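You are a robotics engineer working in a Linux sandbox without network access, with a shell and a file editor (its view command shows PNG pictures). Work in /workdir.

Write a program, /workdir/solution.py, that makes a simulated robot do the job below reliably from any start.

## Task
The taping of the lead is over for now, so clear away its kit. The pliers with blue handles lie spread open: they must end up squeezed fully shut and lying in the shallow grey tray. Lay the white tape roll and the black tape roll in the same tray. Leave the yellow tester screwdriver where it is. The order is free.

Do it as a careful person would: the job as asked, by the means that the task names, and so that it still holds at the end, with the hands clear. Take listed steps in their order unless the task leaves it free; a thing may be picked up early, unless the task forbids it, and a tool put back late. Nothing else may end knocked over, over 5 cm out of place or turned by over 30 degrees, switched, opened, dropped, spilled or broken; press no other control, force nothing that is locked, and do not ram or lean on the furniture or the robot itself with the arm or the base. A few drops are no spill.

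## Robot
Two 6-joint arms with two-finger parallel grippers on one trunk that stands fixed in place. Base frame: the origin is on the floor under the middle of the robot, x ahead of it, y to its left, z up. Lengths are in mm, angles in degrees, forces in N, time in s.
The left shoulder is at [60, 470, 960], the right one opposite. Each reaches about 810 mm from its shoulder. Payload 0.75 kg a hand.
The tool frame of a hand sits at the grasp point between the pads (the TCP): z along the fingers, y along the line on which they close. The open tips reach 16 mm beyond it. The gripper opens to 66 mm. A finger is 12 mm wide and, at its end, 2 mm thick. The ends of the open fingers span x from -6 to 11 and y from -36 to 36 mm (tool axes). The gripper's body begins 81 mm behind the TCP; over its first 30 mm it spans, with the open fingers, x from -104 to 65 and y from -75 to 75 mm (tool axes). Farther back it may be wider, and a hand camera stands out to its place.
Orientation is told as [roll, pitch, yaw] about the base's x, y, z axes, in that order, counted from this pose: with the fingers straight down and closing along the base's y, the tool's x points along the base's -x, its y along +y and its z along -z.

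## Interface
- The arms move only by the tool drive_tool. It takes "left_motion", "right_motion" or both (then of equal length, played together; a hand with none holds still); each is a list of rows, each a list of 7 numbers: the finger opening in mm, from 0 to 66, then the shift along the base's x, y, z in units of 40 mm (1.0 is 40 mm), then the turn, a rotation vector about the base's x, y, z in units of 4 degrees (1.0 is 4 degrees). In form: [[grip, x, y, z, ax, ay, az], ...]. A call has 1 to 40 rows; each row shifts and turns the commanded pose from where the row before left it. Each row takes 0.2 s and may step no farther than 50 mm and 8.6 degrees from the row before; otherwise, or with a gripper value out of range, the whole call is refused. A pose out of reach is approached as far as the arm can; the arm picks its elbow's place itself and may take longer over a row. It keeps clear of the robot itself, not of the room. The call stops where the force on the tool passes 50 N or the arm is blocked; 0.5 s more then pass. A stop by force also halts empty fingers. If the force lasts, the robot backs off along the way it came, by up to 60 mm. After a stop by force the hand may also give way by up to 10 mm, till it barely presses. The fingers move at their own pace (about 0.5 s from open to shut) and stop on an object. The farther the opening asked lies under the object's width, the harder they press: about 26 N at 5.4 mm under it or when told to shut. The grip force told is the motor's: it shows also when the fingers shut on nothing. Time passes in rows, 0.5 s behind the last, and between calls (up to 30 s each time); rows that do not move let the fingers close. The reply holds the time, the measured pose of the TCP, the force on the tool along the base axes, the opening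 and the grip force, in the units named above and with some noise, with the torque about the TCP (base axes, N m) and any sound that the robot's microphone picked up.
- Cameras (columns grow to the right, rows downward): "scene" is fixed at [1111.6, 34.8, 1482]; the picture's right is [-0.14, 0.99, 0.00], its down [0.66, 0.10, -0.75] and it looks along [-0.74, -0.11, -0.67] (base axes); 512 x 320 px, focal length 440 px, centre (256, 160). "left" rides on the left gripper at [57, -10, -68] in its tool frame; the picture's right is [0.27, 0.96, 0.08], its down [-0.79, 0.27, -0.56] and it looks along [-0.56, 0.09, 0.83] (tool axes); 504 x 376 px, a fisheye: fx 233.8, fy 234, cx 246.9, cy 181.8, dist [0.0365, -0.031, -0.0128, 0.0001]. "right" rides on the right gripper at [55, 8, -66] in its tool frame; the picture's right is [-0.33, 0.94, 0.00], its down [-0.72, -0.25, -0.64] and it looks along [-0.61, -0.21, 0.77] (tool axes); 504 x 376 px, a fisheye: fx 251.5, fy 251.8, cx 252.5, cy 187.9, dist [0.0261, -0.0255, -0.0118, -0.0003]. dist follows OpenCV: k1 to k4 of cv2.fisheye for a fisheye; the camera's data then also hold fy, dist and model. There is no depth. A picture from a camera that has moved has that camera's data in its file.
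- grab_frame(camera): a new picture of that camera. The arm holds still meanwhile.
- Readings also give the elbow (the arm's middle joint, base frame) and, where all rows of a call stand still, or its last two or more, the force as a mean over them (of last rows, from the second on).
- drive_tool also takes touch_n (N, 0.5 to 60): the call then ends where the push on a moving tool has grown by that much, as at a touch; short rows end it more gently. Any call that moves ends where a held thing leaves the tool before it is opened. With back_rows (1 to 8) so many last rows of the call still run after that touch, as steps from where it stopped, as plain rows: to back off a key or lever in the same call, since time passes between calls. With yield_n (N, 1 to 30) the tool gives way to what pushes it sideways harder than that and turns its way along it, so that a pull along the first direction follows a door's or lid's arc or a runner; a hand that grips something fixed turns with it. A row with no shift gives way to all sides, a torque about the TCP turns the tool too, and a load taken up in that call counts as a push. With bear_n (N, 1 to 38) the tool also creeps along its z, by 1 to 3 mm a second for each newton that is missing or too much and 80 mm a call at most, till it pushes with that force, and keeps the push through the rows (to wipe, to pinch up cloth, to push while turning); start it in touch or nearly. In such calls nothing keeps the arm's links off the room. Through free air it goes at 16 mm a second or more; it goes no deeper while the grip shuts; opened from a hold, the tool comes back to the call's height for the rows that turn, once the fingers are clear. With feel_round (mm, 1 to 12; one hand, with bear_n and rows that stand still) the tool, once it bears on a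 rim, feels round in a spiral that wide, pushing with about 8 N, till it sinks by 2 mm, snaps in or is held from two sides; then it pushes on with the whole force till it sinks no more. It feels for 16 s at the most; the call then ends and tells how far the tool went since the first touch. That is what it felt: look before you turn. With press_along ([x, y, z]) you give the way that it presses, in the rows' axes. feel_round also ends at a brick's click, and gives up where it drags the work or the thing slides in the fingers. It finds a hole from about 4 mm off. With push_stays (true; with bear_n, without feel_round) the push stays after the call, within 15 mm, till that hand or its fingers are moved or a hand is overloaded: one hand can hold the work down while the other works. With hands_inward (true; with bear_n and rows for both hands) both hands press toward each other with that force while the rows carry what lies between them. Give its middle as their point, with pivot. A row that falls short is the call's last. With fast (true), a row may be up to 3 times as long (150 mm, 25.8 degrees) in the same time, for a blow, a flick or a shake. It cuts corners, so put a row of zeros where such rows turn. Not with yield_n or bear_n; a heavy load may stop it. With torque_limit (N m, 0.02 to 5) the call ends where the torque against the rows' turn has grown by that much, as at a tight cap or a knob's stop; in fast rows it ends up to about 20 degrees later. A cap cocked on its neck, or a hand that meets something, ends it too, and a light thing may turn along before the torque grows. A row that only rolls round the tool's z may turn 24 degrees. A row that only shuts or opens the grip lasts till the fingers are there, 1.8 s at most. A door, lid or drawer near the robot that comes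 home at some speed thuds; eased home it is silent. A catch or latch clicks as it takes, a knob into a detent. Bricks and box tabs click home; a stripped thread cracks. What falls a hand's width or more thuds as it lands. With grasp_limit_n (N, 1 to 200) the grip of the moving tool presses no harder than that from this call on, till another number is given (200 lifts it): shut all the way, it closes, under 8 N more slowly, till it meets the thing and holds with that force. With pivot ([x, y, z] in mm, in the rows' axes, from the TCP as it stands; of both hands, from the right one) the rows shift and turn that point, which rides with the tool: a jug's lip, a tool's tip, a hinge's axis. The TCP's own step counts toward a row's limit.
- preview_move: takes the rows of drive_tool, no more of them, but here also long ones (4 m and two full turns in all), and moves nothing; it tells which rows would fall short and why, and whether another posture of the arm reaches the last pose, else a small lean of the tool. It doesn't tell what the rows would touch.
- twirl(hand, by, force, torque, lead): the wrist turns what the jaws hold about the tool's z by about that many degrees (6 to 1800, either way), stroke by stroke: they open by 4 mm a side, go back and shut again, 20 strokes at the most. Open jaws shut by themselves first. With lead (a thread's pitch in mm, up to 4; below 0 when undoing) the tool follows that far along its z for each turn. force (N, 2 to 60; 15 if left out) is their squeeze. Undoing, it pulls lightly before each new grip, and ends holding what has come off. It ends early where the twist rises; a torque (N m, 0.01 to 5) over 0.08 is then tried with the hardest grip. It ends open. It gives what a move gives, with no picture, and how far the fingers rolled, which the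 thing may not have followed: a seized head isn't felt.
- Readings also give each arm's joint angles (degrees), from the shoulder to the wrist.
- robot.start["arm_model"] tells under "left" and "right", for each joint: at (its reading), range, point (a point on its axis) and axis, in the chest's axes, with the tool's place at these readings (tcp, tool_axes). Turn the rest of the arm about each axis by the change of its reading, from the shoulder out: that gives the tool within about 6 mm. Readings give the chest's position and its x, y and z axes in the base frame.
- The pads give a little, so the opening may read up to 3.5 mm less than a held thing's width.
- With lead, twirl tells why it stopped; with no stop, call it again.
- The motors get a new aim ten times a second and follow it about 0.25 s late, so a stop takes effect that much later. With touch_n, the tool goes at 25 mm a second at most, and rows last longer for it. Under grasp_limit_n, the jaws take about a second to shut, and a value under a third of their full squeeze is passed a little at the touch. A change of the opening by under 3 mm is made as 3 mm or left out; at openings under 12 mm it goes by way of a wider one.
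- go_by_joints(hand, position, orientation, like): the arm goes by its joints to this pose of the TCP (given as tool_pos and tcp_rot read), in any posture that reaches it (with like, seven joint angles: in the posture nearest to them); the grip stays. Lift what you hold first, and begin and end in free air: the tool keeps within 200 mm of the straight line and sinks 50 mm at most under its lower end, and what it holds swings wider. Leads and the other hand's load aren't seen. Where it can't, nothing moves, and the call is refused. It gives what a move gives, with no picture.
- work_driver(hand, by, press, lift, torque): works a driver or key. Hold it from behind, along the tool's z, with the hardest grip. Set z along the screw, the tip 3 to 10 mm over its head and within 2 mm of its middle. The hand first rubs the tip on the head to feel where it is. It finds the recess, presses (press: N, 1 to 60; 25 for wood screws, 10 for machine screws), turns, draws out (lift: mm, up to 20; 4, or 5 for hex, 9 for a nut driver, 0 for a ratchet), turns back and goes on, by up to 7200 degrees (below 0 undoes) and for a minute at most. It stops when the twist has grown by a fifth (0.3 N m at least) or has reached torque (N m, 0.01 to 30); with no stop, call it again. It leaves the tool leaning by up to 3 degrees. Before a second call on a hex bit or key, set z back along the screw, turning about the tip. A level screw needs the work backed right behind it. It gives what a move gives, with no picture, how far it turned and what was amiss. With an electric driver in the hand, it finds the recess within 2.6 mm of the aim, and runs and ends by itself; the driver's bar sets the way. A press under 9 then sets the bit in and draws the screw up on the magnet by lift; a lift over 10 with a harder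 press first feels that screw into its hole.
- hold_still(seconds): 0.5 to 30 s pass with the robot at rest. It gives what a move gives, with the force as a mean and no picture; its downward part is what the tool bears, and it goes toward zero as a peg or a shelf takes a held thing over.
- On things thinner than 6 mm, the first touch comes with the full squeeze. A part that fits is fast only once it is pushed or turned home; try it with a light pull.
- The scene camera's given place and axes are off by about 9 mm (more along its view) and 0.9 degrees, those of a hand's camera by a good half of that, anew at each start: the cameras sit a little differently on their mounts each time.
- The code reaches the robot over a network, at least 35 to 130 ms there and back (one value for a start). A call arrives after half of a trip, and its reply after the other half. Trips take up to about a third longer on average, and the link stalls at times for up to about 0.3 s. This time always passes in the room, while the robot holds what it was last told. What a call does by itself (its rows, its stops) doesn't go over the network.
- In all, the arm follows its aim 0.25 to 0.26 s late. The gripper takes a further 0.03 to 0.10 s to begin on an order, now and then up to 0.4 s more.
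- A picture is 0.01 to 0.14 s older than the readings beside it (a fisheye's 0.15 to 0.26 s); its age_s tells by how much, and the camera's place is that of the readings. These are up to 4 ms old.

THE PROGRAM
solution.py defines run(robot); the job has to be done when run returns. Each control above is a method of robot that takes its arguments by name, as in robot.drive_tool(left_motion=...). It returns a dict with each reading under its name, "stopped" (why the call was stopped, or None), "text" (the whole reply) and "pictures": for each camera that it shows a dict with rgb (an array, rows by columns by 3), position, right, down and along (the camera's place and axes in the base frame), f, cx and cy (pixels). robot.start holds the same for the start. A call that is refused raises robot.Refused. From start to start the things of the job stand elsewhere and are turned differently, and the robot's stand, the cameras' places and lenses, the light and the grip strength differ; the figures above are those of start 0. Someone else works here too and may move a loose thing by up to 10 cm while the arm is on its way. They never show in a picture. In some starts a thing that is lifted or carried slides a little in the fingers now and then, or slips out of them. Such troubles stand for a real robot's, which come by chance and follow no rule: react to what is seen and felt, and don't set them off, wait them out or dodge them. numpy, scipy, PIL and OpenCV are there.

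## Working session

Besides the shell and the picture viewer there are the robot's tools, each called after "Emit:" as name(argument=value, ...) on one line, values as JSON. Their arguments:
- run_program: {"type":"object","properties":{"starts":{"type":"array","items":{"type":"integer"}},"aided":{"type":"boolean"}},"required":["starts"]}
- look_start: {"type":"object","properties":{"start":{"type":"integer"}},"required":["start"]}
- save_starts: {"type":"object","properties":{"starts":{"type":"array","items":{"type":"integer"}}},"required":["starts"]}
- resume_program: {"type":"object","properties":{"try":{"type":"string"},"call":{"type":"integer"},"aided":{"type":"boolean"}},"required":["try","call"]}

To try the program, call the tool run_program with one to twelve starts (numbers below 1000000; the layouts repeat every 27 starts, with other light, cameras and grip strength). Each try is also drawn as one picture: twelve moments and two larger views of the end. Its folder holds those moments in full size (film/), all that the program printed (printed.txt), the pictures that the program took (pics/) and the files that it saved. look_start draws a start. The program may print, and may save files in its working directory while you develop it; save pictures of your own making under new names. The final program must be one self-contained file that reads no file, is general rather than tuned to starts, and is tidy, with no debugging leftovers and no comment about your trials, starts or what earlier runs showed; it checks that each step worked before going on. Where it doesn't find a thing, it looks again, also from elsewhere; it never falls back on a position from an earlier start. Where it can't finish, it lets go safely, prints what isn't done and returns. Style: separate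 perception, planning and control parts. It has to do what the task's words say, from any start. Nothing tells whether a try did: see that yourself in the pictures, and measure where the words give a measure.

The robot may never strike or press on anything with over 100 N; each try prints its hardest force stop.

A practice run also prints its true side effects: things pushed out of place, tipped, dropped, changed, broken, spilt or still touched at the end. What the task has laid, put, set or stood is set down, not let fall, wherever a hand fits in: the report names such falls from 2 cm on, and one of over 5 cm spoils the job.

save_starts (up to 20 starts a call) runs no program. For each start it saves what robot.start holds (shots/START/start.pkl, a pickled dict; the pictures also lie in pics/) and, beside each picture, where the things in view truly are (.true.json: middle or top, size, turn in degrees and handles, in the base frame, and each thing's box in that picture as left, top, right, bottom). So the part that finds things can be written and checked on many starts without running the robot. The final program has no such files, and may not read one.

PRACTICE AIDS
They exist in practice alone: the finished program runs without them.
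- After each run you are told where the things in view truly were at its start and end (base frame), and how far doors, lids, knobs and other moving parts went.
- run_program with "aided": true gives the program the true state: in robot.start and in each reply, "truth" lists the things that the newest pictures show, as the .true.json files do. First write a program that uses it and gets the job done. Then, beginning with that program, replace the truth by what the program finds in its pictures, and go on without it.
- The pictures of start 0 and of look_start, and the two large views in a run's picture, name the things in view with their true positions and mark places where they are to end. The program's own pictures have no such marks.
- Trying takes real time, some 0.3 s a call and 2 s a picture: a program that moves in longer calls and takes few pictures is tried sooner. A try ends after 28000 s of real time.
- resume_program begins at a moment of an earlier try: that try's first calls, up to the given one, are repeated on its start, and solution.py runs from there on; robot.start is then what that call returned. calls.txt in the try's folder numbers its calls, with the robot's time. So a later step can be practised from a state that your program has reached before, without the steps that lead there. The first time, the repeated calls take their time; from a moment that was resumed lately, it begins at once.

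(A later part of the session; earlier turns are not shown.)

```bash
cd /workdir && cat src/f_control.py src/g_job.py
```

```text
# ======================================================================================
# Control
# ======================================================================================

class JointLag:
    """How far each soft joint rests behind its command: a sag, and friction against its last motion."""

    def __init__(self):
        friction = np.array([0.1, 1.1, 0.35, 0.15, 0.15, 0.2])
        self.state = np.stack([np.zeros(6), friction], axis=1)
        self.doubt = np.array([np.diag([0.5, 0.3 * value]) ** 2 for value in friction])
        self.limits = (0.3 * friction, 2.5 * friction)

    def expected(self, directions):
        return self.state[:, 0] + directions * self.state[:, 1]

    def forget_sag(self):
        self.doubt[:, 0, 0] += 0.5 ** 2

    def learn(self, directions, lags, travel):
        """One step of a Kalman filter for each joint that was driven."""
        self.doubt += np.diag([0.08 + 0.003 * travel, 0.02 + 0.0005 * travel]) ** 2
        for joint in np.flatnonzero(directions):
            row, doubt = np.array([1.0, directions[joint]]), self.doubt[joint]
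            gain = doubt @ row / (row @ doubt @ row + 0.08 ** 2)
            self.state[joint] += gain * (lags[joint] - row @ self.state[joint])
            self.doubt[joint] = doubt - np.outer(gain, row @ doubt)
        self.state[:, 1] = np.clip(self.state[:, 1], *self.limits)


class Arm:
    """One arm. Its poses are the true ones as far as its camera has found them."""

    def __init__(self, robot, name, bench):
        self.robot, self.name = robot, name
        self.kinematics = Kinematics(robot.start["arm_model"][name], np.array(robot.start["chest position"]))
        self._note(robot.start)
        picture = robot.start["pictures"][name]
        self.eye = HandEye(picture, self.position, self.read_rotation, bench)
        self.eye.take_in(picture, self.width)
        self.lag = JointLag()
        self.command = self.joints
        self.opening = FULL_OPENING

    def _note(self, reply):
        self.position = np.array(reply[f"{self.name}_tool_pos"], float)
        angles = reply[f"{self.name}_tcp_rot"]
        self.read_rotation = Rotation.from_euler("xyz", angles, degrees=True).as_matrix() @ FINGERS_DOWN
        self.joints = self.kinematics.joints(self.position, self.read_rotation)
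        self.width = reply[f"{self.name}_width"]
        self.force = np.array(reply[f"{self.name}_wrist_force"], float)

    @property
    def rotation(self):
        return from_rotvec(self.eye.skew) @ self.read_rotation

    @property
    def holds_something(self):
        return self.opening == 0.0 and self.width > 3.0

    def _as_read(self, rotation):
        return from_rotvec(-self.eye.skew) @ rotation

    def strain(self, position, rotation):
        return self.kinematics.strain(position, self._as_read(rotation))

    def distance_to(self, place):
        return length((place - self.kinematics.shoulder)[:2])

    def look(self, load=None):
        return self.eye.take_in(self.robot.grab_frame(camera=self.name)["pictures"][self.name], self.width, load)

    def _drive(self, commands, rest=1):
        """Send joint commands as rows, then stand still for some; False if the call was stopped."""
        rows = []
        poses = [self.kinematics.pose(joints) for joints in [self.command, *commands]]
        for (position, rotation), (next_position, next_rotation) in zip(poses, poses[1:]):
            shift, spin = next_position - position, to_rotvec(next_rotation @ rotation.T)
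            parts = int(max(length(shift) / 48, length(spin) / 8.3)) + 1
            rows += [[self.opening, *(shift / parts / 40), *(spin / parts / 4)]] * parts
        rows = np.array(rows + [[self.opening] + [0.0] * 6] * rest).tolist()
        for first in range(0, len(rows), 40):
            reply = self.robot.drive_tool(**{f"{self.name}_motion": rows[first:first + 40]})
            self._note(reply)
            if reply["stopped"]:
                print(f"{self.name} arm: {reply['stopped']}")
                self.command = self.joints
                self.lag.forget_sag()
                return False
        self.command = [self.command, *commands][-1]
        return True

    def _lead(self, aims, start):
        """Commands that run ahead of the aims by each joint's lag, and the joints' last directions."""
        commands, directions, mark, lead = [], np.zeros(6), start, self.command - start
        for aim in aims:
            moving = np.abs(aim - mark) > 0.06
            directions, mark = np.where(moving, np.sign(aim - mark), directions), np.where(moving, aim, mark)
            commands.append(aim + np.where(directions == 0, lead, self.lag.expected(directions)))
        return commands, directions

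    def _within_reach(self, position, rotation):
        """The position, drawn in toward the shoulder as far as the arm's reach demands."""
        inward = at_height(-heading(bearing(self.kinematics.wrist(position, rotation))), 0.0)
        goals = position + np.arange(0, 400, 2)[:, None] * inward
        spans = length(self.kinematics.wrist(goals, rotation))
        return goals[np.argmax(spans < self.kinematics.upper + self.kinematics.fore - 4)]

    def move(self, position, rotation=None, pace=30.0, within=6.0):
        """Go to a pose at so many mm a row, correcting till it is near enough; False if stopped."""
        rotation = self.read_rotation if rotation is None else self._as_read(rotation)
        position = self._within_reach(position, rotation)
        goal = (position, rotation)
        for _ in range(4):
            here = (self.position, self.read_rotation)
            positions, rotations = self.kinematics.way(here, goal, np.linspace(0, 1, 9), self.holds_something)
            travel = length(np.diff(positions, axis=0)).sum()
            spin = length(to_rotvec(rotations[1:] @ np.swapaxes(rotations[:-1], 1, 2))).sum()
            count = int(1.4 * max(travel, 4.5 * spin) / pace) + 1 + (travel > 6)
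            shares = np.arange(1, count + 1) / count
            eased = shares - 0.4 * np.sin(2 * np.pi * shares) / (2 * np.pi)
            aims = self.kinematics.joints(*self.kinematics.way(here, goal, eased, self.holds_something))
            commands, directions = self._lead(aims, self.joints)
            if not self._drive(commands):
                return False
            if np.abs(self.command - self.joints).max() > 6:
                self.command = self.joints + self.lag.expected(directions)      # the rows fell short
            else:
                self.lag.learn(directions, self.command - self.joints, travel + 2 * spin)
            askew = length(to_rotvec(rotation @ self.read_rotation.T))
            if length((position - self.position) * [1, 1, 0.6]) < within and askew < 1 + within / 3:
                break
        return True

    def lower(self, position, rotation):
        """Sink toward a pose, and past it, till something bears the hand; then ease off.

        Each joint keeps one direction, for it would jump if it were reversed.
        Returns how far above the pose the hand came to rest.
        """
        rotation = self._as_read(rotation)
        start, drop = self.joints, max(self.position[2] - position[2], 10.0)
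        travel = self.kinematics.joints(self._within_reach(position, rotation), rotation) - start
        directions = np.sign(travel) * (np.abs(travel) > 0.15)
        lead, least = self.command - start, self.lag.expected(0.6 * directions)
        lead = np.where(directions * (least - lead) > 0, least, lead)
        depth, above, stalls = 0.0, drop, 0
        while depth < drop + 30.0:
            far, before = above > 10.0, self.joints
            step = 3.5 if far else 2.5
            depth += step
            aim = start + travel * depth / drop
            if not self._drive([aim + lead], rest=0):
                break
            stalls = stalls + 1 if self.position[2] - position[2] > above - 0.4 * step else 0
            above = self.position[2] - position[2]
            if stalls > 1 and above - (drop - depth) > (7.5 if far else 3.5):
                self._drive([self.joints + self.lag.expected(np.array([0, -0.7, 0, 0, 0, 0]))], rest=0)
                break
            if far and (stalls == 0 or depth < 10.0):
                driven = (directions * (self.joints - before) > 0.05) | (directions * (aim - self.joints) > 0)
                lead += 0.7 * driven * (aim - self.joints)
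        return self.position[2] - position[2]

    def rise_to(self, height, pace=20.0):
        """Go straight up till the TCP is at least this high over the bench."""
        z = self.eye.bench + height
        return z < self.position[2] + 8.0 or self.move(at_height(self.position, z), pace=pace)

    def set_fingers(self, opening):
        self.opening = float(opening)
        self._drive([], rest=3)




# ======================================================================================
# The job
# ======================================================================================

KIT = ("pliers", "white roll", "black roll")
FAR_VIEW, NEAR_VIEW = 230.0, 170.0      # heights of the TCP over the bench
HOVER = 30.0                            # height of the fingertips for the last look before a grip
WORK_REACH = 520.0                      # how far from the middle of the work things are sought


class Setback(Exception):
    """A step didn't work; the hand is empty, and the job goes on from a new look."""


class Job:
    def __init__(self, robot):
        self.robot = robot
        bench = min(robot.start[f"{name}_tool_pos"][2] for name in HANDS) - FAR_VIEW
        self.arms = [Arm(robot, name, bench) for name in HANDS]
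        self.out_working = set(self.arms)
        self.workplace = Workplace()
        self.scene = self.without_arms(robot.start["pictures"]["scene"])
        self.once_put_back = set()

    # ---- Looking ----------------------------------------------------------------------

    @property
    def bench(self):
        return min((arm.eye for arm in self.arms), key=lambda eye: eye.bench_doubt).bench

    @property
    def work_middle(self):
        """The tray's place or, till that is known, the point that the scene camera is aimed at."""
        if self.workplace.tray:
            return self.workplace.tray.middle
        return self.scene.position + self.scene.axes[2] * (self.bench - self.scene.position[2]) / self.scene.axes[2, 2]

    def without_arms(self, picture):
        view = View(picture)
        for arm in self.arms:
            view = view.without(*arm_balls(arm.kinematics, arm.position, arm.rotation))
        return view

    def make_way(self, worker=None):
        """Bring the arms to rest, except the one that is to work."""
        for arm in self.arms:
            if arm in self.out_working and arm is not worker:
                arm.rise_to(NEAR_VIEW)
                height = max(self.bench + FAR_VIEW + 20.0, arm.kinematics.shoulder[2] + 60.0)
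                watched = level_grid(self.work_middle, 300.0, 50.0, self.bench)
                arm.move(*resting_pose(arm.kinematics, height, self.scene.position, watched), within=20.0)
        self.out_working = {worker}

    def nearest_arm(self, place):
        return min(self.arms, key=lambda arm: arm.distance_to(place))

    def arm_for(self, place):
        """The arm that serves the tray if it reaches this place too, else the one nearest to it."""
        arm = self.nearest_arm(self.workplace.tray.middle)
        return arm if arm.distance_to(place) < 630.0 else self.nearest_arm(place)

    def view(self, arm, place, height, swing):
        """Look at a place with a hand's camera."""
        self.make_way(arm)
        if arm.eye.bench_doubt > 30.0 and self.workplace.tray:
            arm.eye.bench, arm.eye.bench_doubt = self.bench, 10.0
        arm.rise_to(NEAR_VIEW - 50.0)
        arm.opening = FULL_OPENING
        arm.move(*viewing_pose(arm, at_height(place, arm.eye.bench), height, swing), within=15.0)
        view = arm.look()
        if self.workplace.tray:
            self.workplace.follow_tray(view, search=self.workplace.tray.room(place) > 0)
        return view

    def places_to_look(self, name):
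        """Where the named thing or the tray may be, the likeliest place first."""
        yield from self.likeliest(name)
        self.make_way()
        scene = self.without_arms(self.robot.grab_frame(camera="scene")["pictures"]["scene"])
        yield from self.hints(scene, name)[:2]
        around = self.work_middle + at_height(260.0 * heading(np.array([90, -90, 135, -135, 45, -45, 180, 0])), 0.0)
        yield from filter(self.can_view, [self.work_middle, *around])

    def likeliest(self, name):
        """The place where it was last seen, as a list that is empty if it never was."""
        known = self.workplace.things.get(name)
        return [known.middle] if known else self.hints(self.scene, name)[:1]

    def hints(self, scene, name):
        """Places where a picture of the scene camera seems to show the named thing or the tray."""
        near = at_height(self.work_middle, self.bench)
        found = [find_tray(scene, near, WORK_REACH)] if name == "tray" else find_thing(scene, name, near, WORK_REACH)
        return [thing.middle for thing in found if thing and self.can_view(thing.middle)]

    def can_view(self, place):
        arm = self.nearest_arm(place)
        return (arm.distance_to(place) < 800.0 and place[0] > arm.kinematics.shoulder[0] + 100.0
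                and length((place - self.work_middle)[:2]) < WORK_REACH)

    def locate_tray(self):
        for place in self.places_to_look("tray"):
            arm = self.nearest_arm(place)
            views = [self.view(arm, place, FAR_VIEW, swing) for swing in (-40.0, 40.0)]
            if arm.eye.knows_bench and self.workplace.measure_tray(views, place):
                return
        raise Setback("the tray wasn't found")

    def locate(self, name):
        """Get two good views of the thing; returns the arm that took them."""
        for place in self.places_to_look(name):
            arm = self.arm_for(place)
            if self.examine(arm, name, place):
                return arm
        raise Setback("not found")

    def examine(self, arm, name, place):
        first = self.workplace.follow(name, self.view(arm, place, FAR_VIEW, -35.0), place)
        place, height = (first.middle, NEAR_VIEW) if first and self.can_view(first.middle) else (place, FAR_VIEW)
        return self.workplace.follow(name, self.view(arm, place, height, 35.0), place)

    def check_tray(self, arm):
        """Look again at the tray and at all that ought to lie in it."""
        workplace = self.workplace
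        unseen = [thing.name for thing in workplace.things.values() if workplace.in_tray(thing)]
        for swing in (0.0, 70.0, -70.0):
            view = self.view(arm, workplace.tray.middle, NEAR_VIEW, swing)
            unseen = [name for name in unseen
                      if not (workplace.follow(name, view, workplace.tray.middle) and workplace.is_stowed(name))]
            if not unseen:
                return
        for name in unseen:
            workplace.lose(workplace.things[name])

    # ---- Handling ---------------------------------------------------------------------

    def choose_transfer(self, viewer, name):
        """The easiest of: either arm straight to the tray, or one arm to where the other takes over."""
        workplace = self.workplace
        thing = workplace.things[name]
        surroundings = Surroundings(workplace, thing, viewer.eye.views)
        later_arms = [self.arm_for(place) for roll in self.left_over() if roll not in (name, "pliers")
                      for place in self.likeliest(roll)]
        spots = leaving_room(surroundings.tray_spots(thing), thing, later_arms, self.arms, surroundings)
        plans = [plan_transfer(arm, thing, spots, surroundings) for arm in self.arms]
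        if min(plan.cost for plan in plans) > 2 * RELAY_COST:
            second, first = sorted(self.arms, key=lambda arm: arm.distance_to(workplace.tray.middle))
            for swing in (-40.0, 40.0):
                self.view(viewer, meeting_place(self.arms, workplace.tray), NEAR_VIEW, swing)
            plans.append(plan_relay(first, second, thing, Surroundings(workplace, thing, viewer.eye.views)))
        best = min(plans, key=lambda plan: plan.cost + (plan.arm is not viewer))
        if best.cost == np.inf:
            raise Setback("no arm can bring it to the tray")
        return best

    def reach_for(self, plan, name):
        """Bring the open fingers down on both sides of the thing, keeping an eye on it."""
        arm, workplace = plan.arm, self.workplace
        planned = thing = workplace.things[name]

        def hover(height):
            """The last stretch down runs along the fingers, so that they sweep no more room than they fill."""
            return position + HOVER * rotation[:, 2] / rotation[2, 2] + (height - HOVER) * UP

        position, rotation = plan.hold.pose(thing.middle, plan.pick_yaw)
        arm.move(hover(arm.position[2] - position[2]), rotation, within=20.0)
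        for height, within in [(80.0, 8.0)] + 3 * [(HOVER, 1.5)]:
            if not arm.move(hover(height), rotation, pace=20.0, within=within):
                raise Setback("the arm was stopped on its way down")
            thing = workplace.follow(name, arm.look(), thing.middle)
            if not thing or thing.distance_to(planned) > 25.0:
                raise Setback("no longer where it was seen")
            position, rotation = plan.hold.pose(thing.middle, plan.pick_yaw + thing.yaw - planned.yaw)
            if height == HOVER and length(np.cross(position - arm.position, rotation[:, 2])) < 2.0:
                break
        if arm.lower(position, rotation) > 5.0:
            raise Setback("the fingers didn't come to rest beside it")

    def grip(self, plan, name):
        """Close the fingers with their whole force, which also squeezes the pliers shut; returns the load."""
        arm, thing = plan.arm, self.workplace.things[name]
        self.workplace.lose(as_held(thing))
        arm.set_fingers(0.0)
        if abs(arm.width - grip_width(thing)) > 12.0:
            self.let_go(arm)
            raise Setback("the grip failed")
        if isinstance(thing, Roll):
            return replace(thing, yaw=plan.pick_yaw)
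        return replace(as_held(self.workplace.follow(name, arm.look()) or thing), scale=thing.scale)

    def feel_load(self, arm, load, hold):
        """Note where the load is now, and make sure that the fingers still have it."""
        self.workplace.lose(hold.carried(load, arm.position, arm.rotation))
        if abs(arm.width - grip_width(load)) > 12.0:
            arm.set_fingers(0.0)
        if not arm.holds_something:
            arm.rise_to(NEAR_VIEW - 50.0)
            raise Setback("slipped out of the fingers")

    def carry(self, arm, load, hold, goal):
        """Lift the load and bring it over its goal, looking after each leg; returns the hold and the goal."""
        workplace = self.workplace
        load, to_tray = hold.carried(load, arm.position, arm.rotation), workplace.in_tray(goal)
        pose = hold.pose(at_height(load.middle, arm.eye.bench + CARRY_HEIGHT), load.yaw)
        for _ in range(12):
            arm.move(*pose, pace=16.0, within=3.0)
            self.feel_load(arm, load, hold)
            view = arm.look(hold.carried(load, arm.position, arm.rotation))
            load = hold.carried(load, arm.position, arm.rotation)
            seen = as_held(fit_thing(view, load, flat=False))
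            if seen.is_sure and seen.distance_to(load) > 10.0:
                load, hold = seen, Hold.of(seen, arm.position, arm.rotation)
            if to_tray:
                tray = workplace.tray
                workplace.follow_tray(view.without(*load.hull()), search=workplace.in_tray(load))
                goal = renew_goal(arm, hold, goal.taken_along(tray, workplace.tray), Surroundings(workplace, load))
            pose = hold.pose(at_height(goal.middle, view.bench + CARRY_HEIGHT), goal.yaw)
            shift, spin = length(pose[0] - arm.position), length(to_rotvec(pose[1] @ arm.rotation.T))
            if shift < 10.0 and spin < 6.0:
                break
            legs = np.ceil(max(shift / 130.0, spin / 70.0))
            pose = [part[0] for part in arm.kinematics.way((arm.position, arm.rotation), pose, [1 / legs], loaded=True)]
        arm.move(*pose, pace=16.0, within=3.0)
        self.feel_load(arm, load, hold)
        return hold, goal

    def deliver(self, plan, load):
        """Lay the load at its goal or, if something lies in the way there, back where it came from."""
        arm, hold = plan.arm, Hold.of(load, plan.arm.position, plan.arm.rotation)
        for goal in (plan.goal, load):
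            hold, goal = self.carry(arm, load, hold, goal)
            goal = replace(self.workplace.laid_flat(goal, arm.eye.bench), yaw=goal.yaw)
            above = arm.lower(*hold.pose(goal.middle, goal.yaw))
            self.feel_load(arm, load, hold)
            if above < (18.0 if isinstance(load, Pliers) else 12.0) or load.name in self.once_put_back:
                break
            self.once_put_back.add(load.name)
        self.let_go(arm)

    @staticmethod
    def let_go(arm):
        arm.set_fingers(release_opening(arm.width))
        arm.rise_to(60.0, pace=10.0)

    def stow(self, name):
        """One try at bringing the thing to the tray, or at least nearer to it."""
        viewer = self.locate(name)
        if self.workplace.is_stowed(name):
            return
        plan = self.choose_transfer(viewer, name)
        if plan.arm is not viewer and not self.examine(plan.arm, name, self.workplace.things[name].middle):
            raise Setback("no longer where it was seen")
        self.reach_for(plan, name)
        self.deliver(plan, self.grip(plan, name))
        if plan.to_tray:
            self.check_tray(plan.arm)

    def left_over(self):
        return [name for name in KIT if not self.workplace.is_stowed(name)]

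    def work(self):
        self.locate_tray()
        tries = dict.fromkeys(KIT, 7)
        while names := [name for name in self.left_over() if tries[name] > 0]:
            tries[names[0]] -= 1
            try:
                self.stow(names[0])
            except Setback as setback:
                print(f"{names[0]}: {setback}")


def run(robot):
    job = Job(robot)
    try:
        job.work()
    except (Setback, robot.Refused) as trouble:
        print(f"Can't go on: {trouble}")
    job.make_way()
    left_over = job.left_over()
    print("Not done: " + ", ".join(left_over) if left_over else "The shut pliers and both rolls lie in the tray.")
```

```bash
cd /workdir && cat dev/sabotage.py dev/harness.py dev/ed.py dev/sm.py; cat dev/lg.sh dev/raw.sh; diff dev/bak/src_014/d_things.py src/d_things.py | head -150
```

```text
# ---- DEV: drops on purpose, to test the recovery ----
_deliver=Job.deliver
def _drop(self,plan,load):
    done=self.__dict__.setdefault('dropped',set())
    if load.name in done or not plan.to_tray: return _deliver(self,plan,load)
    done.add(load.name);rng=np.random.default_rng(int(abs(self.robot.start['left_tool_pos'][0]*10+self.scene.position[0]*7))+len(done))
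    arm,hold=plan.arm,Hold.of(load,plan.arm.position,plan.arm.rotation);W=self.workplace
    hold,goal=self.carry(arm,load,hold,plan.goal)
    line=np.linspace(goal.middle,load.middle,400);want=rng.uniform(-60,50) if load.name=='pliers' else rng.uniform(-18,18)
    pt=line[np.argmin(abs(W.tray.room(line)-want))];how=f'rim{want:.0f}'
    inside=[t for t in W.others(load.name) if W.in_tray(t)]
    if inside and rng.random()<0.4:
        t=inside[rng.integers(len(inside))];c=t.discs()[0];pt=c[np.argmin(length(c-goal.middle))]+rng.normal(0,8,3);how='on '+t.name
    arm.move(*hold.pose(at_height(pt,arm.eye.bench+CARRY_HEIGHT),goal.yaw),pace=16.,within=4.)
    print('DROP',load.name,how)
    arm.set_fingers(66.);arm.move(arm.position+25*UP);arm.set_fingers(0.)
    self.feel_load(arm,load,hold);self.let_go(arm)
Job.deliver=_drop


# ---- DEV HARNESS ----
import pickle, time, traceback, io
_run=run
def run(robot):
    np.set_printoptions(precision=1,suppress=True,linewidth=200)
    f=open('log.txt','w');V=[];st={'t':0,'T':robot.start.get('truth') or []}
    def L(*a): print(f"{st['t']:6.1f}",*a,file=f,flush=True)
    def S(x):
        if isinstance(x,Thing): return f"<{x.name} {x.middle} y{x.yaw:.1f} l{np.array(x.lean)} s{x.scale:.3f} {getattr(x,'spread',0):.1f} sc{x.score:.2f}>"
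        if isinstance(x,Tray): return f"<tray {x.middle} y{x.yaw:.1f} {x.size} sc{x.score:.2f} n{x.sides_seen}>"
        if isinstance(x,Transfer): return f"<plan {x.cost:.1f} {x.arm.name} {S(x.hold)} py{x.pick_yaw} {S(x.goal)} {x.to_tray}>"
        if isinstance(x,Hold): return f"<hold {x.offset} {Rotation.from_matrix(x.rotation@FINGERS_DOWN).as_euler('ZXY',degrees=True)}>"
        if isinstance(x,Arm): return x.name
        if isinstance(x,(list,tuple)): return '('+' '.join(S(y) for y in x[:3])+')'
        if isinstance(x,np.ndarray): return str(x) if x.size<4 else ''
        if isinstance(x,(float,np.floating)): return f'{x:.1f}'
        return str(x) if isinstance(x,(str,bool,int,np.bool_)) or x is None else ''
    class Proxy:
        def __getattr__(s,n): return getattr(robot,n)
        def drive_tool(s,**k):
            r=robot.drive_tool(**k);h='left' if 'left_motion' in k else 'right';st['t']=r['t']
            L('      .',h[0],len(k[h+'_motion']),r[h+'_tool_pos'],r[h+'_tcp_rot'],r[h+'_wrist_force'],r[h+'_width'],r['stopped'] or '',*[l for l in r['text'].split('\n') if 'sound' in l or 'heard' in l]);return r
        def grab_frame(s,camera):
            r=robot.grab_frame(camera=camera);st['pic']=r['pictures'][camera];st['T']=r.get('truth') or [];return r
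    def spy(owner,n,depth=[0]):
        g=owner[n] if isinstance(owner,dict) else getattr(owner,n)
        def w(*a,**k):
            quiet=depth[0]>0;leaf=n.startswith('find_');depth[0]+=leaf;t0=time.process_time()
            try: r=g(*a,**k)
            except Setback as e: L(n,'SETBACK',e);raise
            finally: depth[0]-=leaf
            if not quiet: L(n,*[S(x) for x in a if not isinstance(x,(Thing,Tray,tuple,list,Hold,Transfer))],'->',S(r),f'{time.process_time()-t0:.1f}s')
            return r
        if isinstance(owner,dict): owner[n]=w
        else: setattr(owner,n,w)
    G=_run.__globals__
    for n in 'fit_thing fit_tray find_tray find_thing plan_transfer plan_relay renew_goal'.split(): spy(G,n)
    for n in 'lower'.split(): spy(Arm,n)
    for n in 'stow locate grip carry check_tray choose_transfer'.split(): spy(Job,n)
    ol=Arm.look
    def N(t):
        if 'roll' not in t['name']: return t['name'].split()[-1]
        sizes=st.setdefault('sizes',set());sizes|={tuple(x['size']) for x in st['T']+(robot.start.get('truth') or []) if 'roll' in x['name'] and 'size' in x}
        return 'roll' if len(sizes)!=2 else 'WB'[sorted(sizes).index(tuple(t['size']))]
    def look(a,load=None):
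        t0=time.process_time();v=ol(a,load);e=a.eye;p=dict(st['pic']);p['rgb']=cv2.imencode('.png',np.asarray(p['rgb'],np.uint8))[1]
        V.append(dict(arm=a.name,pic=p,position=v.position,axes=v.axes,tcp=v.tcp,rotation=v.rotation,width=a.width,bench=e.bench,truth=st['T'],load=load and dict(load.__dict__)))
        L(f'LOOK#{len(V)-1}',a.name,a.position,f'bench {e.bench:.1f}~{e.bench_doubt:.1f}',e.skew,f'{time.process_time()-t0:.1f}s',*[f"{N(t)}{t['centre']}y{t.get('yaw')}t{t.get('tilt')}" if 'now' not in t else f"now{t['now']}" for t in st['T'] if 'centre' in t and any(k in t['name'] for k in('pliers','roll','tray'))]);return v
    Arm.look=look
    try: _run(Proxy())
    except Exception: traceback.print_exc();L(traceback.format_exc())
    pickle.dump(V,open('views.pkl','wb'));print('t',st['t'],'looks',len(V))
class Ed:
    def __init__(s,n): s.p='/workdir/src/'+n+'.py';s.s=open(s.p).read()
    def __enter__(s): return s
    def __exit__(s,t,*a):
        if t is None: open(s.p,'w').write(s.s)
    def sub(s,a,b):
        assert s.s.count(a)==1,(s.s.count(a),a);s.s=s.s.replace(a,b)
    def span(s,a,b,new):
        assert s.s.count(a)==1,(s.s.count(a),a);i=s.s.index(a);j=len(s.s) if b is None else s.s.index(b,i);s.s=s.s[:i]+new+s.s[j:]
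# sm.py RUN... : one-line events
import sys,re,glob,numpy as np
def num(s): return [float(x) for x in re.findall(r'-?\d+\.?\d*',s)]
for pat in sys.argv[1:]:
  for d in sorted(glob.glob(f'/workdir/runs/{pat}'),key=lambda d:num(d)):
    o=[];last={};look=0
    for l in open(d+'/log.txt'):
        if 'Traceback' in l: o.append('CRASH')
        if not re.match(r' *\d+\.\d ',l): continue
        t=float(l.split()[0])
        if '      .' in l:
            m=re.search(r'\] [-\d.]+ (\S.*)',l)
            if m: o.append(f'!{t:.0f}:{m[1][:50]}')
            continue
        if 'LOOK#' in l:
            look=int(re.search(r'#(\d+)',l)[1]);m=re.search(r'tray\[([^]]*)\]',l)
            if m:
                p=np.array(num(m[1]))
                if 'tray' in last and np.linalg.norm(p-last['tray'])>2.9: o.append(f'TRAY+{np.linalg.norm(p-last["tray"]):.0f}#{look}')
                last['tray']=p
            for n,pp in re.findall(r' (pliers|W|B)\[([^]]*)\]',l):
                p=np.array(num(pp))
                if n in last and np.linalg.norm(p-last[n])>6 and n[0].upper()!=last.get('held'): o.append(f'MOVED-{n}{np.linalg.norm(p-last[n]):.0f}#{look}')
                last[n]=p
            for n,tl in re.findall(r'(\w+)\[[^]]*\]y[-\d.]+t(\d+)',l):
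                if int(tl)>6: o.append(f'tilt-{n}{tl}#{look}')
        elif ' choose_transfer' in l and '->' in l:
            m=re.search(r'<plan (\S+) (\w)\w+ <hold \[[^]]*\] \[([^]]*)\].*(True|False)>',l);a=num(m[3]);o.append(f'[{t:.0f}s {l.split()[3][0].upper()}{m[2]} c{m[1]} p{a[2]:.0f}'+(f' k{a[1]:.0f}' if abs(a[1])>1 else '')+(' flip' if abs(a[0])>90 else '')+(' relay' if m[4]=='False' else '')+']')
        elif ' locate' in l: last['cur']=l.split()[2][0].upper();last['held']=None
        elif ' lower' in l: last['held']=last['cur'];o.append('L'+l.split('->')[1].split()[0])
        elif 'stow SETBACK' in l: o.append(f'**{t:.0f}s#{look} '+l.split('SETBACK')[1].strip()[:28]+'**')
    print(d.split('/')[-1],*o)
#!/bin/sh
# lg.sh RUN from to : condensed log
awk -v a=${2:-0} -v b=${3:-99999} '$1>=a && $1<=b' /workdir/runs/$1/log.txt | grep -v '      \.' | grep -v 'fit_tray' | sed -e 's/ l\[0. 0.\]//g' -e 's/\([0-9]\)\.0\([],t ]\)/\1\2/g' -e 's/ [0-9.]*s$//' -e 's/  */ /g' | cut -c1-${W:-200}
#!/bin/sh
awk -v a=${2:-0} -v b=${3:-99999} '$1>=a && $1<=b' /workdir/runs/$1/log.txt | grep -v 'fit_tray' | sed -e 's/ l\[0. 0.\]//g' -e 's/\([0-9]\)\.0\([],t ]\)/\1\2/g' -e 's/ [0-9.]*s$//' -e 's/  */ /g' -e 's/,//g' | cut -c1-${W:-140}
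48a49
>     propped: bool = False       # whether it rests on the tray's rim or on another thing
80a82,89
>     def gap_to(self, other):
>         (centres, radii), (other_centres, other_radii) = self.discs(), other.discs()
>         return np.min(length((centres[:, None] - other_centres)[..., :2]) - radii[:, None] - other_radii)
> 
>     def highest_underside(self):
>         centres, radii = self.discs()
>         return np.max(centres[:, 2] + radii * np.sin(np.radians(length(self.lean)))) - self.height / 2
> 
92c101
<     USUAL_RADIUS, USUAL_HEIGHT = 24.5, 17.3
---
>     USUAL_RADIUS, USUAL_HEIGHT, USUAL_LEAN = 24.5, 17.3, 28.0
175c184
<     USUAL_HEIGHT = 15.0
---
>     USUAL_HEIGHT, USUAL_LEAN = 15.0, 12.0
193,194c202,203
<         grid = level_grid(centres.mean(axis=0), 130, 1.0 + blur / 2, centres[:, 2].mean())
<         return grid[cKDTree(centres[:, :2]).query(grid[..., :2])[0] < 13 + 3 * blur][:, None]
---
>         grid = centres.mean(axis=0) + level_grid((0, 0), 100, 1.0 + blur / 2, 0.0) @ self.attitude.T
>         return grid[cKDTree(centres).query(grid)[0] < 13 + 3 * blur][:, None]
295,301c304,314
< def fit_rendering(view, thing, blur, flat):
<     """One round of fit_thing, with the model blurred by so many mm."""
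<     points = thing.patch(blur)
<     in_sight = view.sees(points).all(axis=1)
<     if in_sight.mean() < 0.35:
<         return replace(thing, score=0.0)
<     points = points[in_sight]
---
> def fit_rendering(views, thing, least_blur, hinges):
>     """One round of fit_thing, with the model blurred by at least so many mm."""
>     sights = []
>     for view in views:
>         blur = max(least_blur, 1.4 * view.pixel_size(thing.middle))
>         points = thing.patch(blur)
>         in_sight = view.sees(points).all(axis=1)
>         if in_sight.mean() > 0.35:
>             sights.append((view, points[in_sight], blur))
>         elif view is views[-1]:
>             return replace(thing, score=0.0)
304d316
<         rise, lean = (0.0, 0.0) if flat else (4 * steps[-1], 6 * steps[-2] * view.rotation[:2, 1])
306,308c318,323
<                   for (name, spread), step in zip(thing.VARIES.items(), steps[2:])}
<         return replace(thing, middle=thing.middle + [6 * steps[0], 6 * steps[1], rise],
<                        lean=np.add(thing.lean, lean), scale=thing.scale + 0.05 * flat * steps[-1], **varied)
---
>                   for (name, spread), step in zip(thing.VARIES.items(), steps[3:])}
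>         if len(hinges) == 0:
>             return replace(thing, middle=thing.middle + [6, 6, 0] * steps[:3], scale=thing.scale + 0.05 * steps[2],
>                            **varied)
>         return replace(thing, middle=thing.middle + [6, 6, 4] * steps[:3],
>                        lean=thing.lean + 6 * steps[-len(hinges):] @ hinges, **varied)
310,311c325,326
<     def standard(values):
<         return thing.pattern(values).ravel() / np.sqrt(values.size)
---
>     def standard(parts):
>         return np.concatenate([thing.pattern(part).ravel() / np.sqrt(part.size * len(parts)) for part in parts])
314c329,330
<         return standard(model(steps).render(view.position, points, blur))
---
>         trial = model(steps)
>         return standard([trial.render(view.position, points, blur) for view, points, blur in sights])
316c332
<     seen = standard(thing.seen(view, points))
---
>     seen = standard([thing.seen(view, points) for view, points, _ in sights])
318c334
<                           np.zeros(len(thing.VARIES) + (3 if flat else 4)), max_nfev=20, ftol=1e-3).x
---
>                           np.zeros(3 + len(thing.VARIES) + len(hinges)), max_nfev=20, ftol=1e-3).x
322,323c338,339
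< def fit_thing(view, thing, flat=True):
<     """The thing near where it is thought to be; its score is 0 if too little of it is in sight.
---
> def fit_thing(views, thing, hinges=()):
>     """The thing near where it is thought to be; its score is 0 if the last view shows too little of it.
325,326c341,342
<     If it is taken to lie flat on its level, its size is measured. Otherwise it is in the fingers,
<     where it may have slid up or down and tipped about the line on which they close.
---
>     Without hinges it is taken to lie flat on its level, and its size is measured.
>     Otherwise its height is measured, and its lean about these level axes.
329c345
<         thing = fit_rendering(view, thing, max(blur, 1.4 * view.pixel_size(thing.middle)), flat)
---
>         thing = fit_rendering(views, thing, blur, hinges)
332a349,360
> def fit_propped(views, thing, wall_yaw):
>     """The thing near where it is thought to be, though it may lie higher and lean any way."""
>     face = thing.middle + thing.height * thing.attitude[:, 2]
>     sight = views[-1].position - face
>     guesses = [thing]
>     if not (thing.propped and thing.is_sure):
>         for lean in thing.USUAL_LEAN * heading(wall_yaw + np.arange(0, 360, 90)):
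>             under = face + 10.0 * sight / sight[2] - thing.height * replace(thing, lean=lean).attitude[:, 2]
>             guesses.append(replace(thing, middle=under, lean=lean))
>     return max((fit_thing(views, guess, np.eye(2)) for guess in guesses), key=lambda fit: fit.score)
> 
> 
334c362
<     """All that looks like the named roll on the level of near, the best first."""
---
>     """All that looks like the named roll on the level of near."""
356,357c384,385
<     fits = [fit_thing(view, replace(usual, middle=at_height(grid[cell], near[2]),
<                                     scale=scales[scores.argmax(axis=0)[cell]]))
---
>     return [fit_thing([view], replace(usual, middle=at_height(grid[cell], near[2]),
>                                       scale=scales[scores.argmax(axis=0)[cell]]))
359d386
<     return sorted((fit for fit in fits if fit.is_likely(view)), key=lambda fit: -fit.score)
363c390
<     """All that looks like two blue handles, open or shut, on the level of near; the best first."""
---
>     """All that looks like two blue handles, open or shut, on the level of near."""
378,379c405
<     fits = [fit_thing(view, guess) for guess in guesses[:3] + turned[:1] if guess.score > 0.25]
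<     return sorted((fit for fit in fits if fit.is_likely(view)), key=lambda fit: -fit.score)
---
>     return [fit_thing([view], guess) for guess in guesses[:3] + turned[:1] if guess.score > 0.25]
383c409,411
<     return find_pliers(view, near, reach) if name == "pliers" else find_rolls(view, name, near, reach)
---
>     """Whatever looks a little like the named thing, the best first."""
>     fits = find_pliers(view, near, reach) if name == "pliers" else find_rolls(view, name, near, reach)
>     return sorted(fits, key=lambda fit: -fit.score)
393a422
>         self.lifted = {}        # the scales of the things that have been lifted, and so may no longer lie flat
400a430,436
>     def is_by_wall(self, thing):
>         centres, radii = thing.discs()
>         return np.min(np.abs(self.tray.room(centres)) - radii) < 10
> 
>     def is_crowded(self, thing):
>         return self.is_by_wall(thing) or any(thing.gap_to(other) < 2 for other in self.others(thing.name))
> 
404c440
<         if thing is None or not thing.is_sure or length(thing.lean) > 0:
---
>         if thing is None or not thing.is_sure or thing.propped:
407c443
<         return np.min(self.tray.room(centres) - radii) > -4 and (name != "pliers" or thing.spread < 3)
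---
```

```bash
cd /workdir/dev && python sm.py '011_*' '012_*' '014_*' | cut -c1-260
```

```text
011_start8 [23s Pl c9.4 p-30 k-3] L2.4 tilt-pliers12#10 tilt-pliers11#11 tilt-pliers7#12 L4.2 [100s Wl c0.0 p0] L1.2 L1.2 [157s Bl c0.0 p0] L0.6 L0.1 TRAY+4#30
011_start9 [26s Pr c3.7 p-25] L2.5 tilt-pliers8#6 tilt-pliers8#7 tilt-pliers7#8 L10.4 [106s Wl c1.2 p0] L-2.7 L2.7 TRAY+4#19 [165s Bl c0.0 p0] L-0.7 L1.6
011_start11 [23s Pr c6.5 p0] L0.7 L0.5 [108s Wr c3.1 p-25] L1.8 L3.2 [197s Bl c1.3 p-15] L1.6 L-0.2
011_start12 [24s Pr c3.8 p-10] L-1.0 L3.3 [109s Wl c1.6 p15] L0.4 L0.3 [177s Bl c3.2 p-10] L0.6 L-0.2
011_start13 [28s Pr c8.1 p25 flip] L1.7 L1.4 [115s Wl c0.0 p0] L-0.3 L-0.5 [173s Bl c0.0 p0] L-0.4 L0.6
011_start14 [23s Pr c4.1 p-10] L1.1 L7.3 TRAY+4#10 [91s Wl c2.3 p-10] L-2.1 L1.6 [167s Bl c1.7 p-15] L-0.5 L-2.0
011_start15 [25s Pl c14.0 p-10 k-9] L1.0 !61:stopped in row 15 (left hand): the held thing left **66s#7 slipped out of the fingers** [72s Pl c13.5 p-5] L-1.3 **102s#11 the grip failed** [110s Pl c3.3 p-5 k3] L-0.7 **140s#15 the grip failed** [148s Pl c8.2 p-5 
011_start16 [39s Pr c4.1 p-20] L1.9 L5.3 [151s Wl c0.1 p0] L-0.6 L3.0 [254s Bl c2.7 p20] L-0.5 L-0.6
011_start17 [28s Pr c5.6 p15 flip] L-0.9 L4.6 [107s Wl c1.0 p10] L-0.3 L-0.8 TRAY+4#20 [179s Bl c0.0 p0] L0.2 L0.0 TRAY+3#27
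011_start18 [26s Pr c0.6 p0] L10.9 **46s#5 the fingers didn't come to r** [54s Pr c0.4 p0] L0.1 L-0.5 [127s Wl c3.3 p-5] L0.6 L0.2 [190s Bl c7.1 p-15] L0.7 L-0.4
011_start19 [24s Pr c8.1 p5] L0.6 L9.2 [103s Wl c5.3 p-10] L0.2 L1.0 [165s Bl c1.0 p-10] L0.3 L-0.5
011_start20 [32s Pr c21.2 p0 k6] L-0.2 L-1.9 [94s Wr c0.6 p10] L1.0 L-1.0 [171s Bl c4.7 p-30] L-1.1 L-8.4 TRAY+4#30
012_start21 [25s Pr c1.9 p-20] L0.6 L2.2 [102s Wl c1.1 p-5] L-0.3 L0.3 [173s Bl c2.8 p-20] L0.6 L-0.9
012_start22 [25s Pr c8.0 p15] L-0.7 L3.5 [95s Wr c0.0 p0] L-0.0 L0.7 [162s Bl c3.6 p-25] L0.3 L2.9
012_start23 [23s Pr c12.1 p25 k-3] L6.2 !54:stopped in row 4 (right hand): the held thing left **57s#6 slipped out of the fingers** [65s Pr c7.6 p-10] L0.1 tilt-pliers7#15 L8.5 [142s Wl c5.6 p20] L0.2 L1.3 [210s Bl c6.4 p-20] L2.5 L-5.9
012_start24 [31s Pr c0.3 p0] L-0.8 L0.3 [117s Wr c4.6 p-25] **128s#14 no longer where it was seen** [149s Wl c4.4 p0] L0.2 L0.0 [212s Bl c0.6 p-5] L0.2 L-1.1
012_start25 [24s Pr c1.7 p0] L0.3 L0.8 [108s Wl c1.2 p-10] L1.2 L-0.1 [169s Bl c3.4 p10] L0.6 L1.9
012_start26 [24s Pr c11.4 p10] L10.6 **48s#5 the fingers didn't come to r** [58s Pr c1.5 p0] L2.4 L-0.5 [138s Wl c8.0 p-25] L0.3 L-0.6 [215s Bl c8.8 p0 relay] L0.3 L-1.1 [281s Br c0.2 p0] L1.0 L1.0
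012_start27 [24s Pr c3.4 p-20] L12.2 **43s#5 the fingers didn't come to r** [52s Pr c2.1 p-20] L1.1 L1.2 [126s Wl c0.8 p-5] L1.2 L-0.9 [186s Bl c1.9 p-20] L1.4 L3.9
012_start28 [25s Pr c2.8 p0] L-0.2 L0.6 [107s Wl c0.3 p-5] L0.0 L-0.7 [167s Bl c0.1 p0] L-0.6 L0.1
012_start29 [28s Pr c4.2 p-10] L1.6 L8.7 TRAY+4#11 [94s Wl c2.7 p-20] L0.7 L-0.1 [162s Bl c0.0 p0] L-0.1 L-0.1
012_start30 [22s Pr c0.8 p0] L-0.9 L1.4 [100s Wr c0.2 p0] L-1.1 L1.4 [175s Bl c12.4 p-30] L1.3 L-2.6
012_start37 [24s Pr c3.1 p15] L0.5 L-0.7 [109s Wr c6.5 p-30] L2.5 L3.1 [204s Bl c1.8 p-20] L0.9 L1.1
012_start70 [38s Pr c14.7 p25 k-6] L-0.2 L14.0 !116:stopped in row 4 (right hand): the held thing left **121s#12 slipped out of the fingers** [149s Wl c0.2 p5] L-0.5 L3.4 [204s Bl c0.1 p0] L-1.0 L-1.4 TRAY+4#30
014_start100201 [22s Pr c2.6 p0] L0.2 L0.4 [95s Wl c1.5 p-10] L0.3 L2.4 [158s Bl c5.2 p-20] L1.5 L-2.0
014_start200302 [25s Pr c14.7 p25 k-3] L1.4 L4.9 [126s Wl c0.9 p-10] L-1.5 L-0.9 [197s Bl c0.3 p-5] L-1.3 L1.3
014_start300403 [24s Pr c1.9 p0] L0.7 L0.5 [99s Wl c0.1 p-5] L-2.3 L0.7 [158s Bl c0.1 p0] L-2.0 L-0.5
014_start400504 [31s Pr c9.8 p25 flip] L5.4 **54s#5 the fingers didn't come to r** [62s Pr c6.0 p25 flip] L5.5 **84s#9 the fingers didn't come to r** [92s Pr c8.6 p25 flip] L2.1 L2.9 [176s Wl c0.4 p0] L-0.6 L-2.1 [240s Bl c0.1 p0] L-0.7 L-1.1
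014_start500605 [23s Pr c0.5 p0] L0.7 L0.3 [121s Wl c2.2 p-10] L0.8 L-0.1 [183s Bl c5.5 p-15] L-0.1 L1.9
014_start600706 [24s Pr c8.3 p20] L0.6 L-3.8 [106s Wr c11.9 p-30] L1.1 L15.7 L10.2 [230s Wl c8.1 p0 relay] L1.5 L0.6 [294s Wr c0.5 p-5] L0.6 L-0.2 [378s Bl c1.5 p-15] L0.9 L1.7
014_start700807 [24s Pr c1.4 p15] L-0.9 L3.4 [93s Wr c0.0 p0] L0.1 L-1.5 [160s Bl c8.4 p-30] L1.5 L-1.5
014_start800908 [32s Pr c16.5 p-5] L-0.8 L3.5 [105s Wl c3.1 p-10] L-0.4 L2.3 [171s Bl c8.2 p-20] L0.0 L-1.1
```

```bash
cd /workdir/dev && cat t23.py; cat drops.txt; cat rv.py
```

```text
# offline test of follow() on view pairs with truth
from rv import *
import sys,re,time,sol
from multiprocessing import Pool
from t16 import kit
def parse(run):
    trays={};k=-1;tr=None;sc={};pairs=[];lost={}
    for l in open(f'/workdir/runs/{run}/log.txt'):
        m=re.search(r'LOOK#(\d+)',l)
        if m: k=int(m[1])
        m=re.search(r'(?:fit|find)_tray.*-> <tray \[([^]]*)\] y(\S+) \[([^]]*)\] sc(\S+)',l)
        if m and float(m[4])>=.5: tr=Tray(np.array(m[1].split(),float),float(m[2]),np.array(m[3].split(),float))
        trays[k]=tr
        m=re.search(r' grip .*-> <([a-z ]*) \[.* s(\S+) ',l)
        if m: sc.setdefault(m[1],float(re.search(r'\] s(\S+) ',l)[1]))
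    return trays,sc
def one(a):
    run,k,n=a.split(':');k=int(k);name={'p':'pliers','w':'white roll','b':'black roll'}[n];V=views(run);trays,sc=parse(run)
    vs=[mk(V[k-1]),mk(V[k])];W=Workplace();W.tray=replace(trays[k],middle=at_height(trays[k].middle,vs[1].bench));T=V[k]['truth']
    sizes=sorted({tuple(t['size']) for d in V for t in d['truth'] if 'tape roll' in t['name'] and 'size' in t})
    if n=='p':
        t=[t for t in T if t['name']=='combination pliers'][0];h=[t for t in T if t['name']=='pliers handle'][0];y=bearing((np.array(t['centre'])+h['centre'])/2-h['pivot'])
        g=Pliers(middle=at_height(h['pivot'][:2]+40*heading(y),vs[1].bench+38),yaw=y,scale=sc[name])
    else:
        t=[t for t in T if 'tape roll' in t['name'] and tuple(t.get('size',()))==sizes['wb'.index(n)%len(sizes)]];t=t['wb'.index(n)%len(t)]
        g=Roll(name=name,middle=at_height(t['centre'],vs[1].bench+38),scale=sc[name])
    W.lose(replace(g,middle=g.middle+[15,-12,0]));F=[];fp=fit_propped
    def spy(*a): r=fp(*a);F.append(f'{r.score:.2f}/{r.highest_underside()-vs[1].bench:.0f}/{length(r.lean):.0f}');return r
    sol.fit_propped=spy;t0=time.time();r=W.follow(name,vs,g.middle)
    return f"{a[9:]} tilt{t['tilt']} -> "+(f"prop{int(r.propped)} lean{length(r.lean):.0f} d{length((r.middle-g.middle)[:2]):.0f} sc{r.score:.2f} stowed{int(W.is_stowed(name))}" if r else 'None')+f' {time.time()-t0:.1f}s '+' '.join(F),draw(vs[1],r,a[9:])[:260,80:420]
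if __name__=='__main__':
    R=Pool(2).map(one,sys.argv[1:]);[print(r[0]) for r in R];sheet([r[1] for r in R],5,'/workdir/out/vw.png')
013_start27:14:p 013_start27:23:w 013_start31:11:p 013_start31:21:w 013_start31:74:b 013_start32:12:p 013_start32:53:w 013_start32:168:b 013_start33:12:p 013_start33:34:w 013_start33:163:b 013_start34:26:w 013_start34:58:b 013_start36:12:p 013_start36:50:w 013_start36:112:b
# helpers to rebuild views from a run
from common import *
from sol import *
def views(run): return pickle.load(open(f'/workdir/runs/{run}/views.pkl','rb'))
def mk(d):
    p=dict(d['pic']);p['rgb']=cv2.imdecode(p['rgb'],1);v=HandView(p,np.zeros(3),np.eye(3),d['width'])
    v.position,v.axes,v.tcp,v.rotation,v.bench=d['position'],d['axes'],d['tcp'],d['rotation'],d['bench'];v.pivot=v.tcp;v.hide_fingers();v.rgb=p['rgb'];return v
def draw(v,t,txt=''):
    im=v.rgb.copy()
    if isinstance(t,Pliers):
        for c,r in zip(*t.discs()): cv2.circle(im,v.project(c).astype(int).tolist(),int(r/v.pixel_size(c)),(0,255,0),1)
    elif t is not None:
        for z in (0,t.height): cv2.polylines(im,[v.project(t.middle+at_height(t.radius*heading(np.arange(0,360,10)),z)@t.attitude.T).astype(np.int32)],True,(0,255,0),1)
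    cv2.putText(im,txt,(5,20),0,0.6,(255,255,0),2);return im
```

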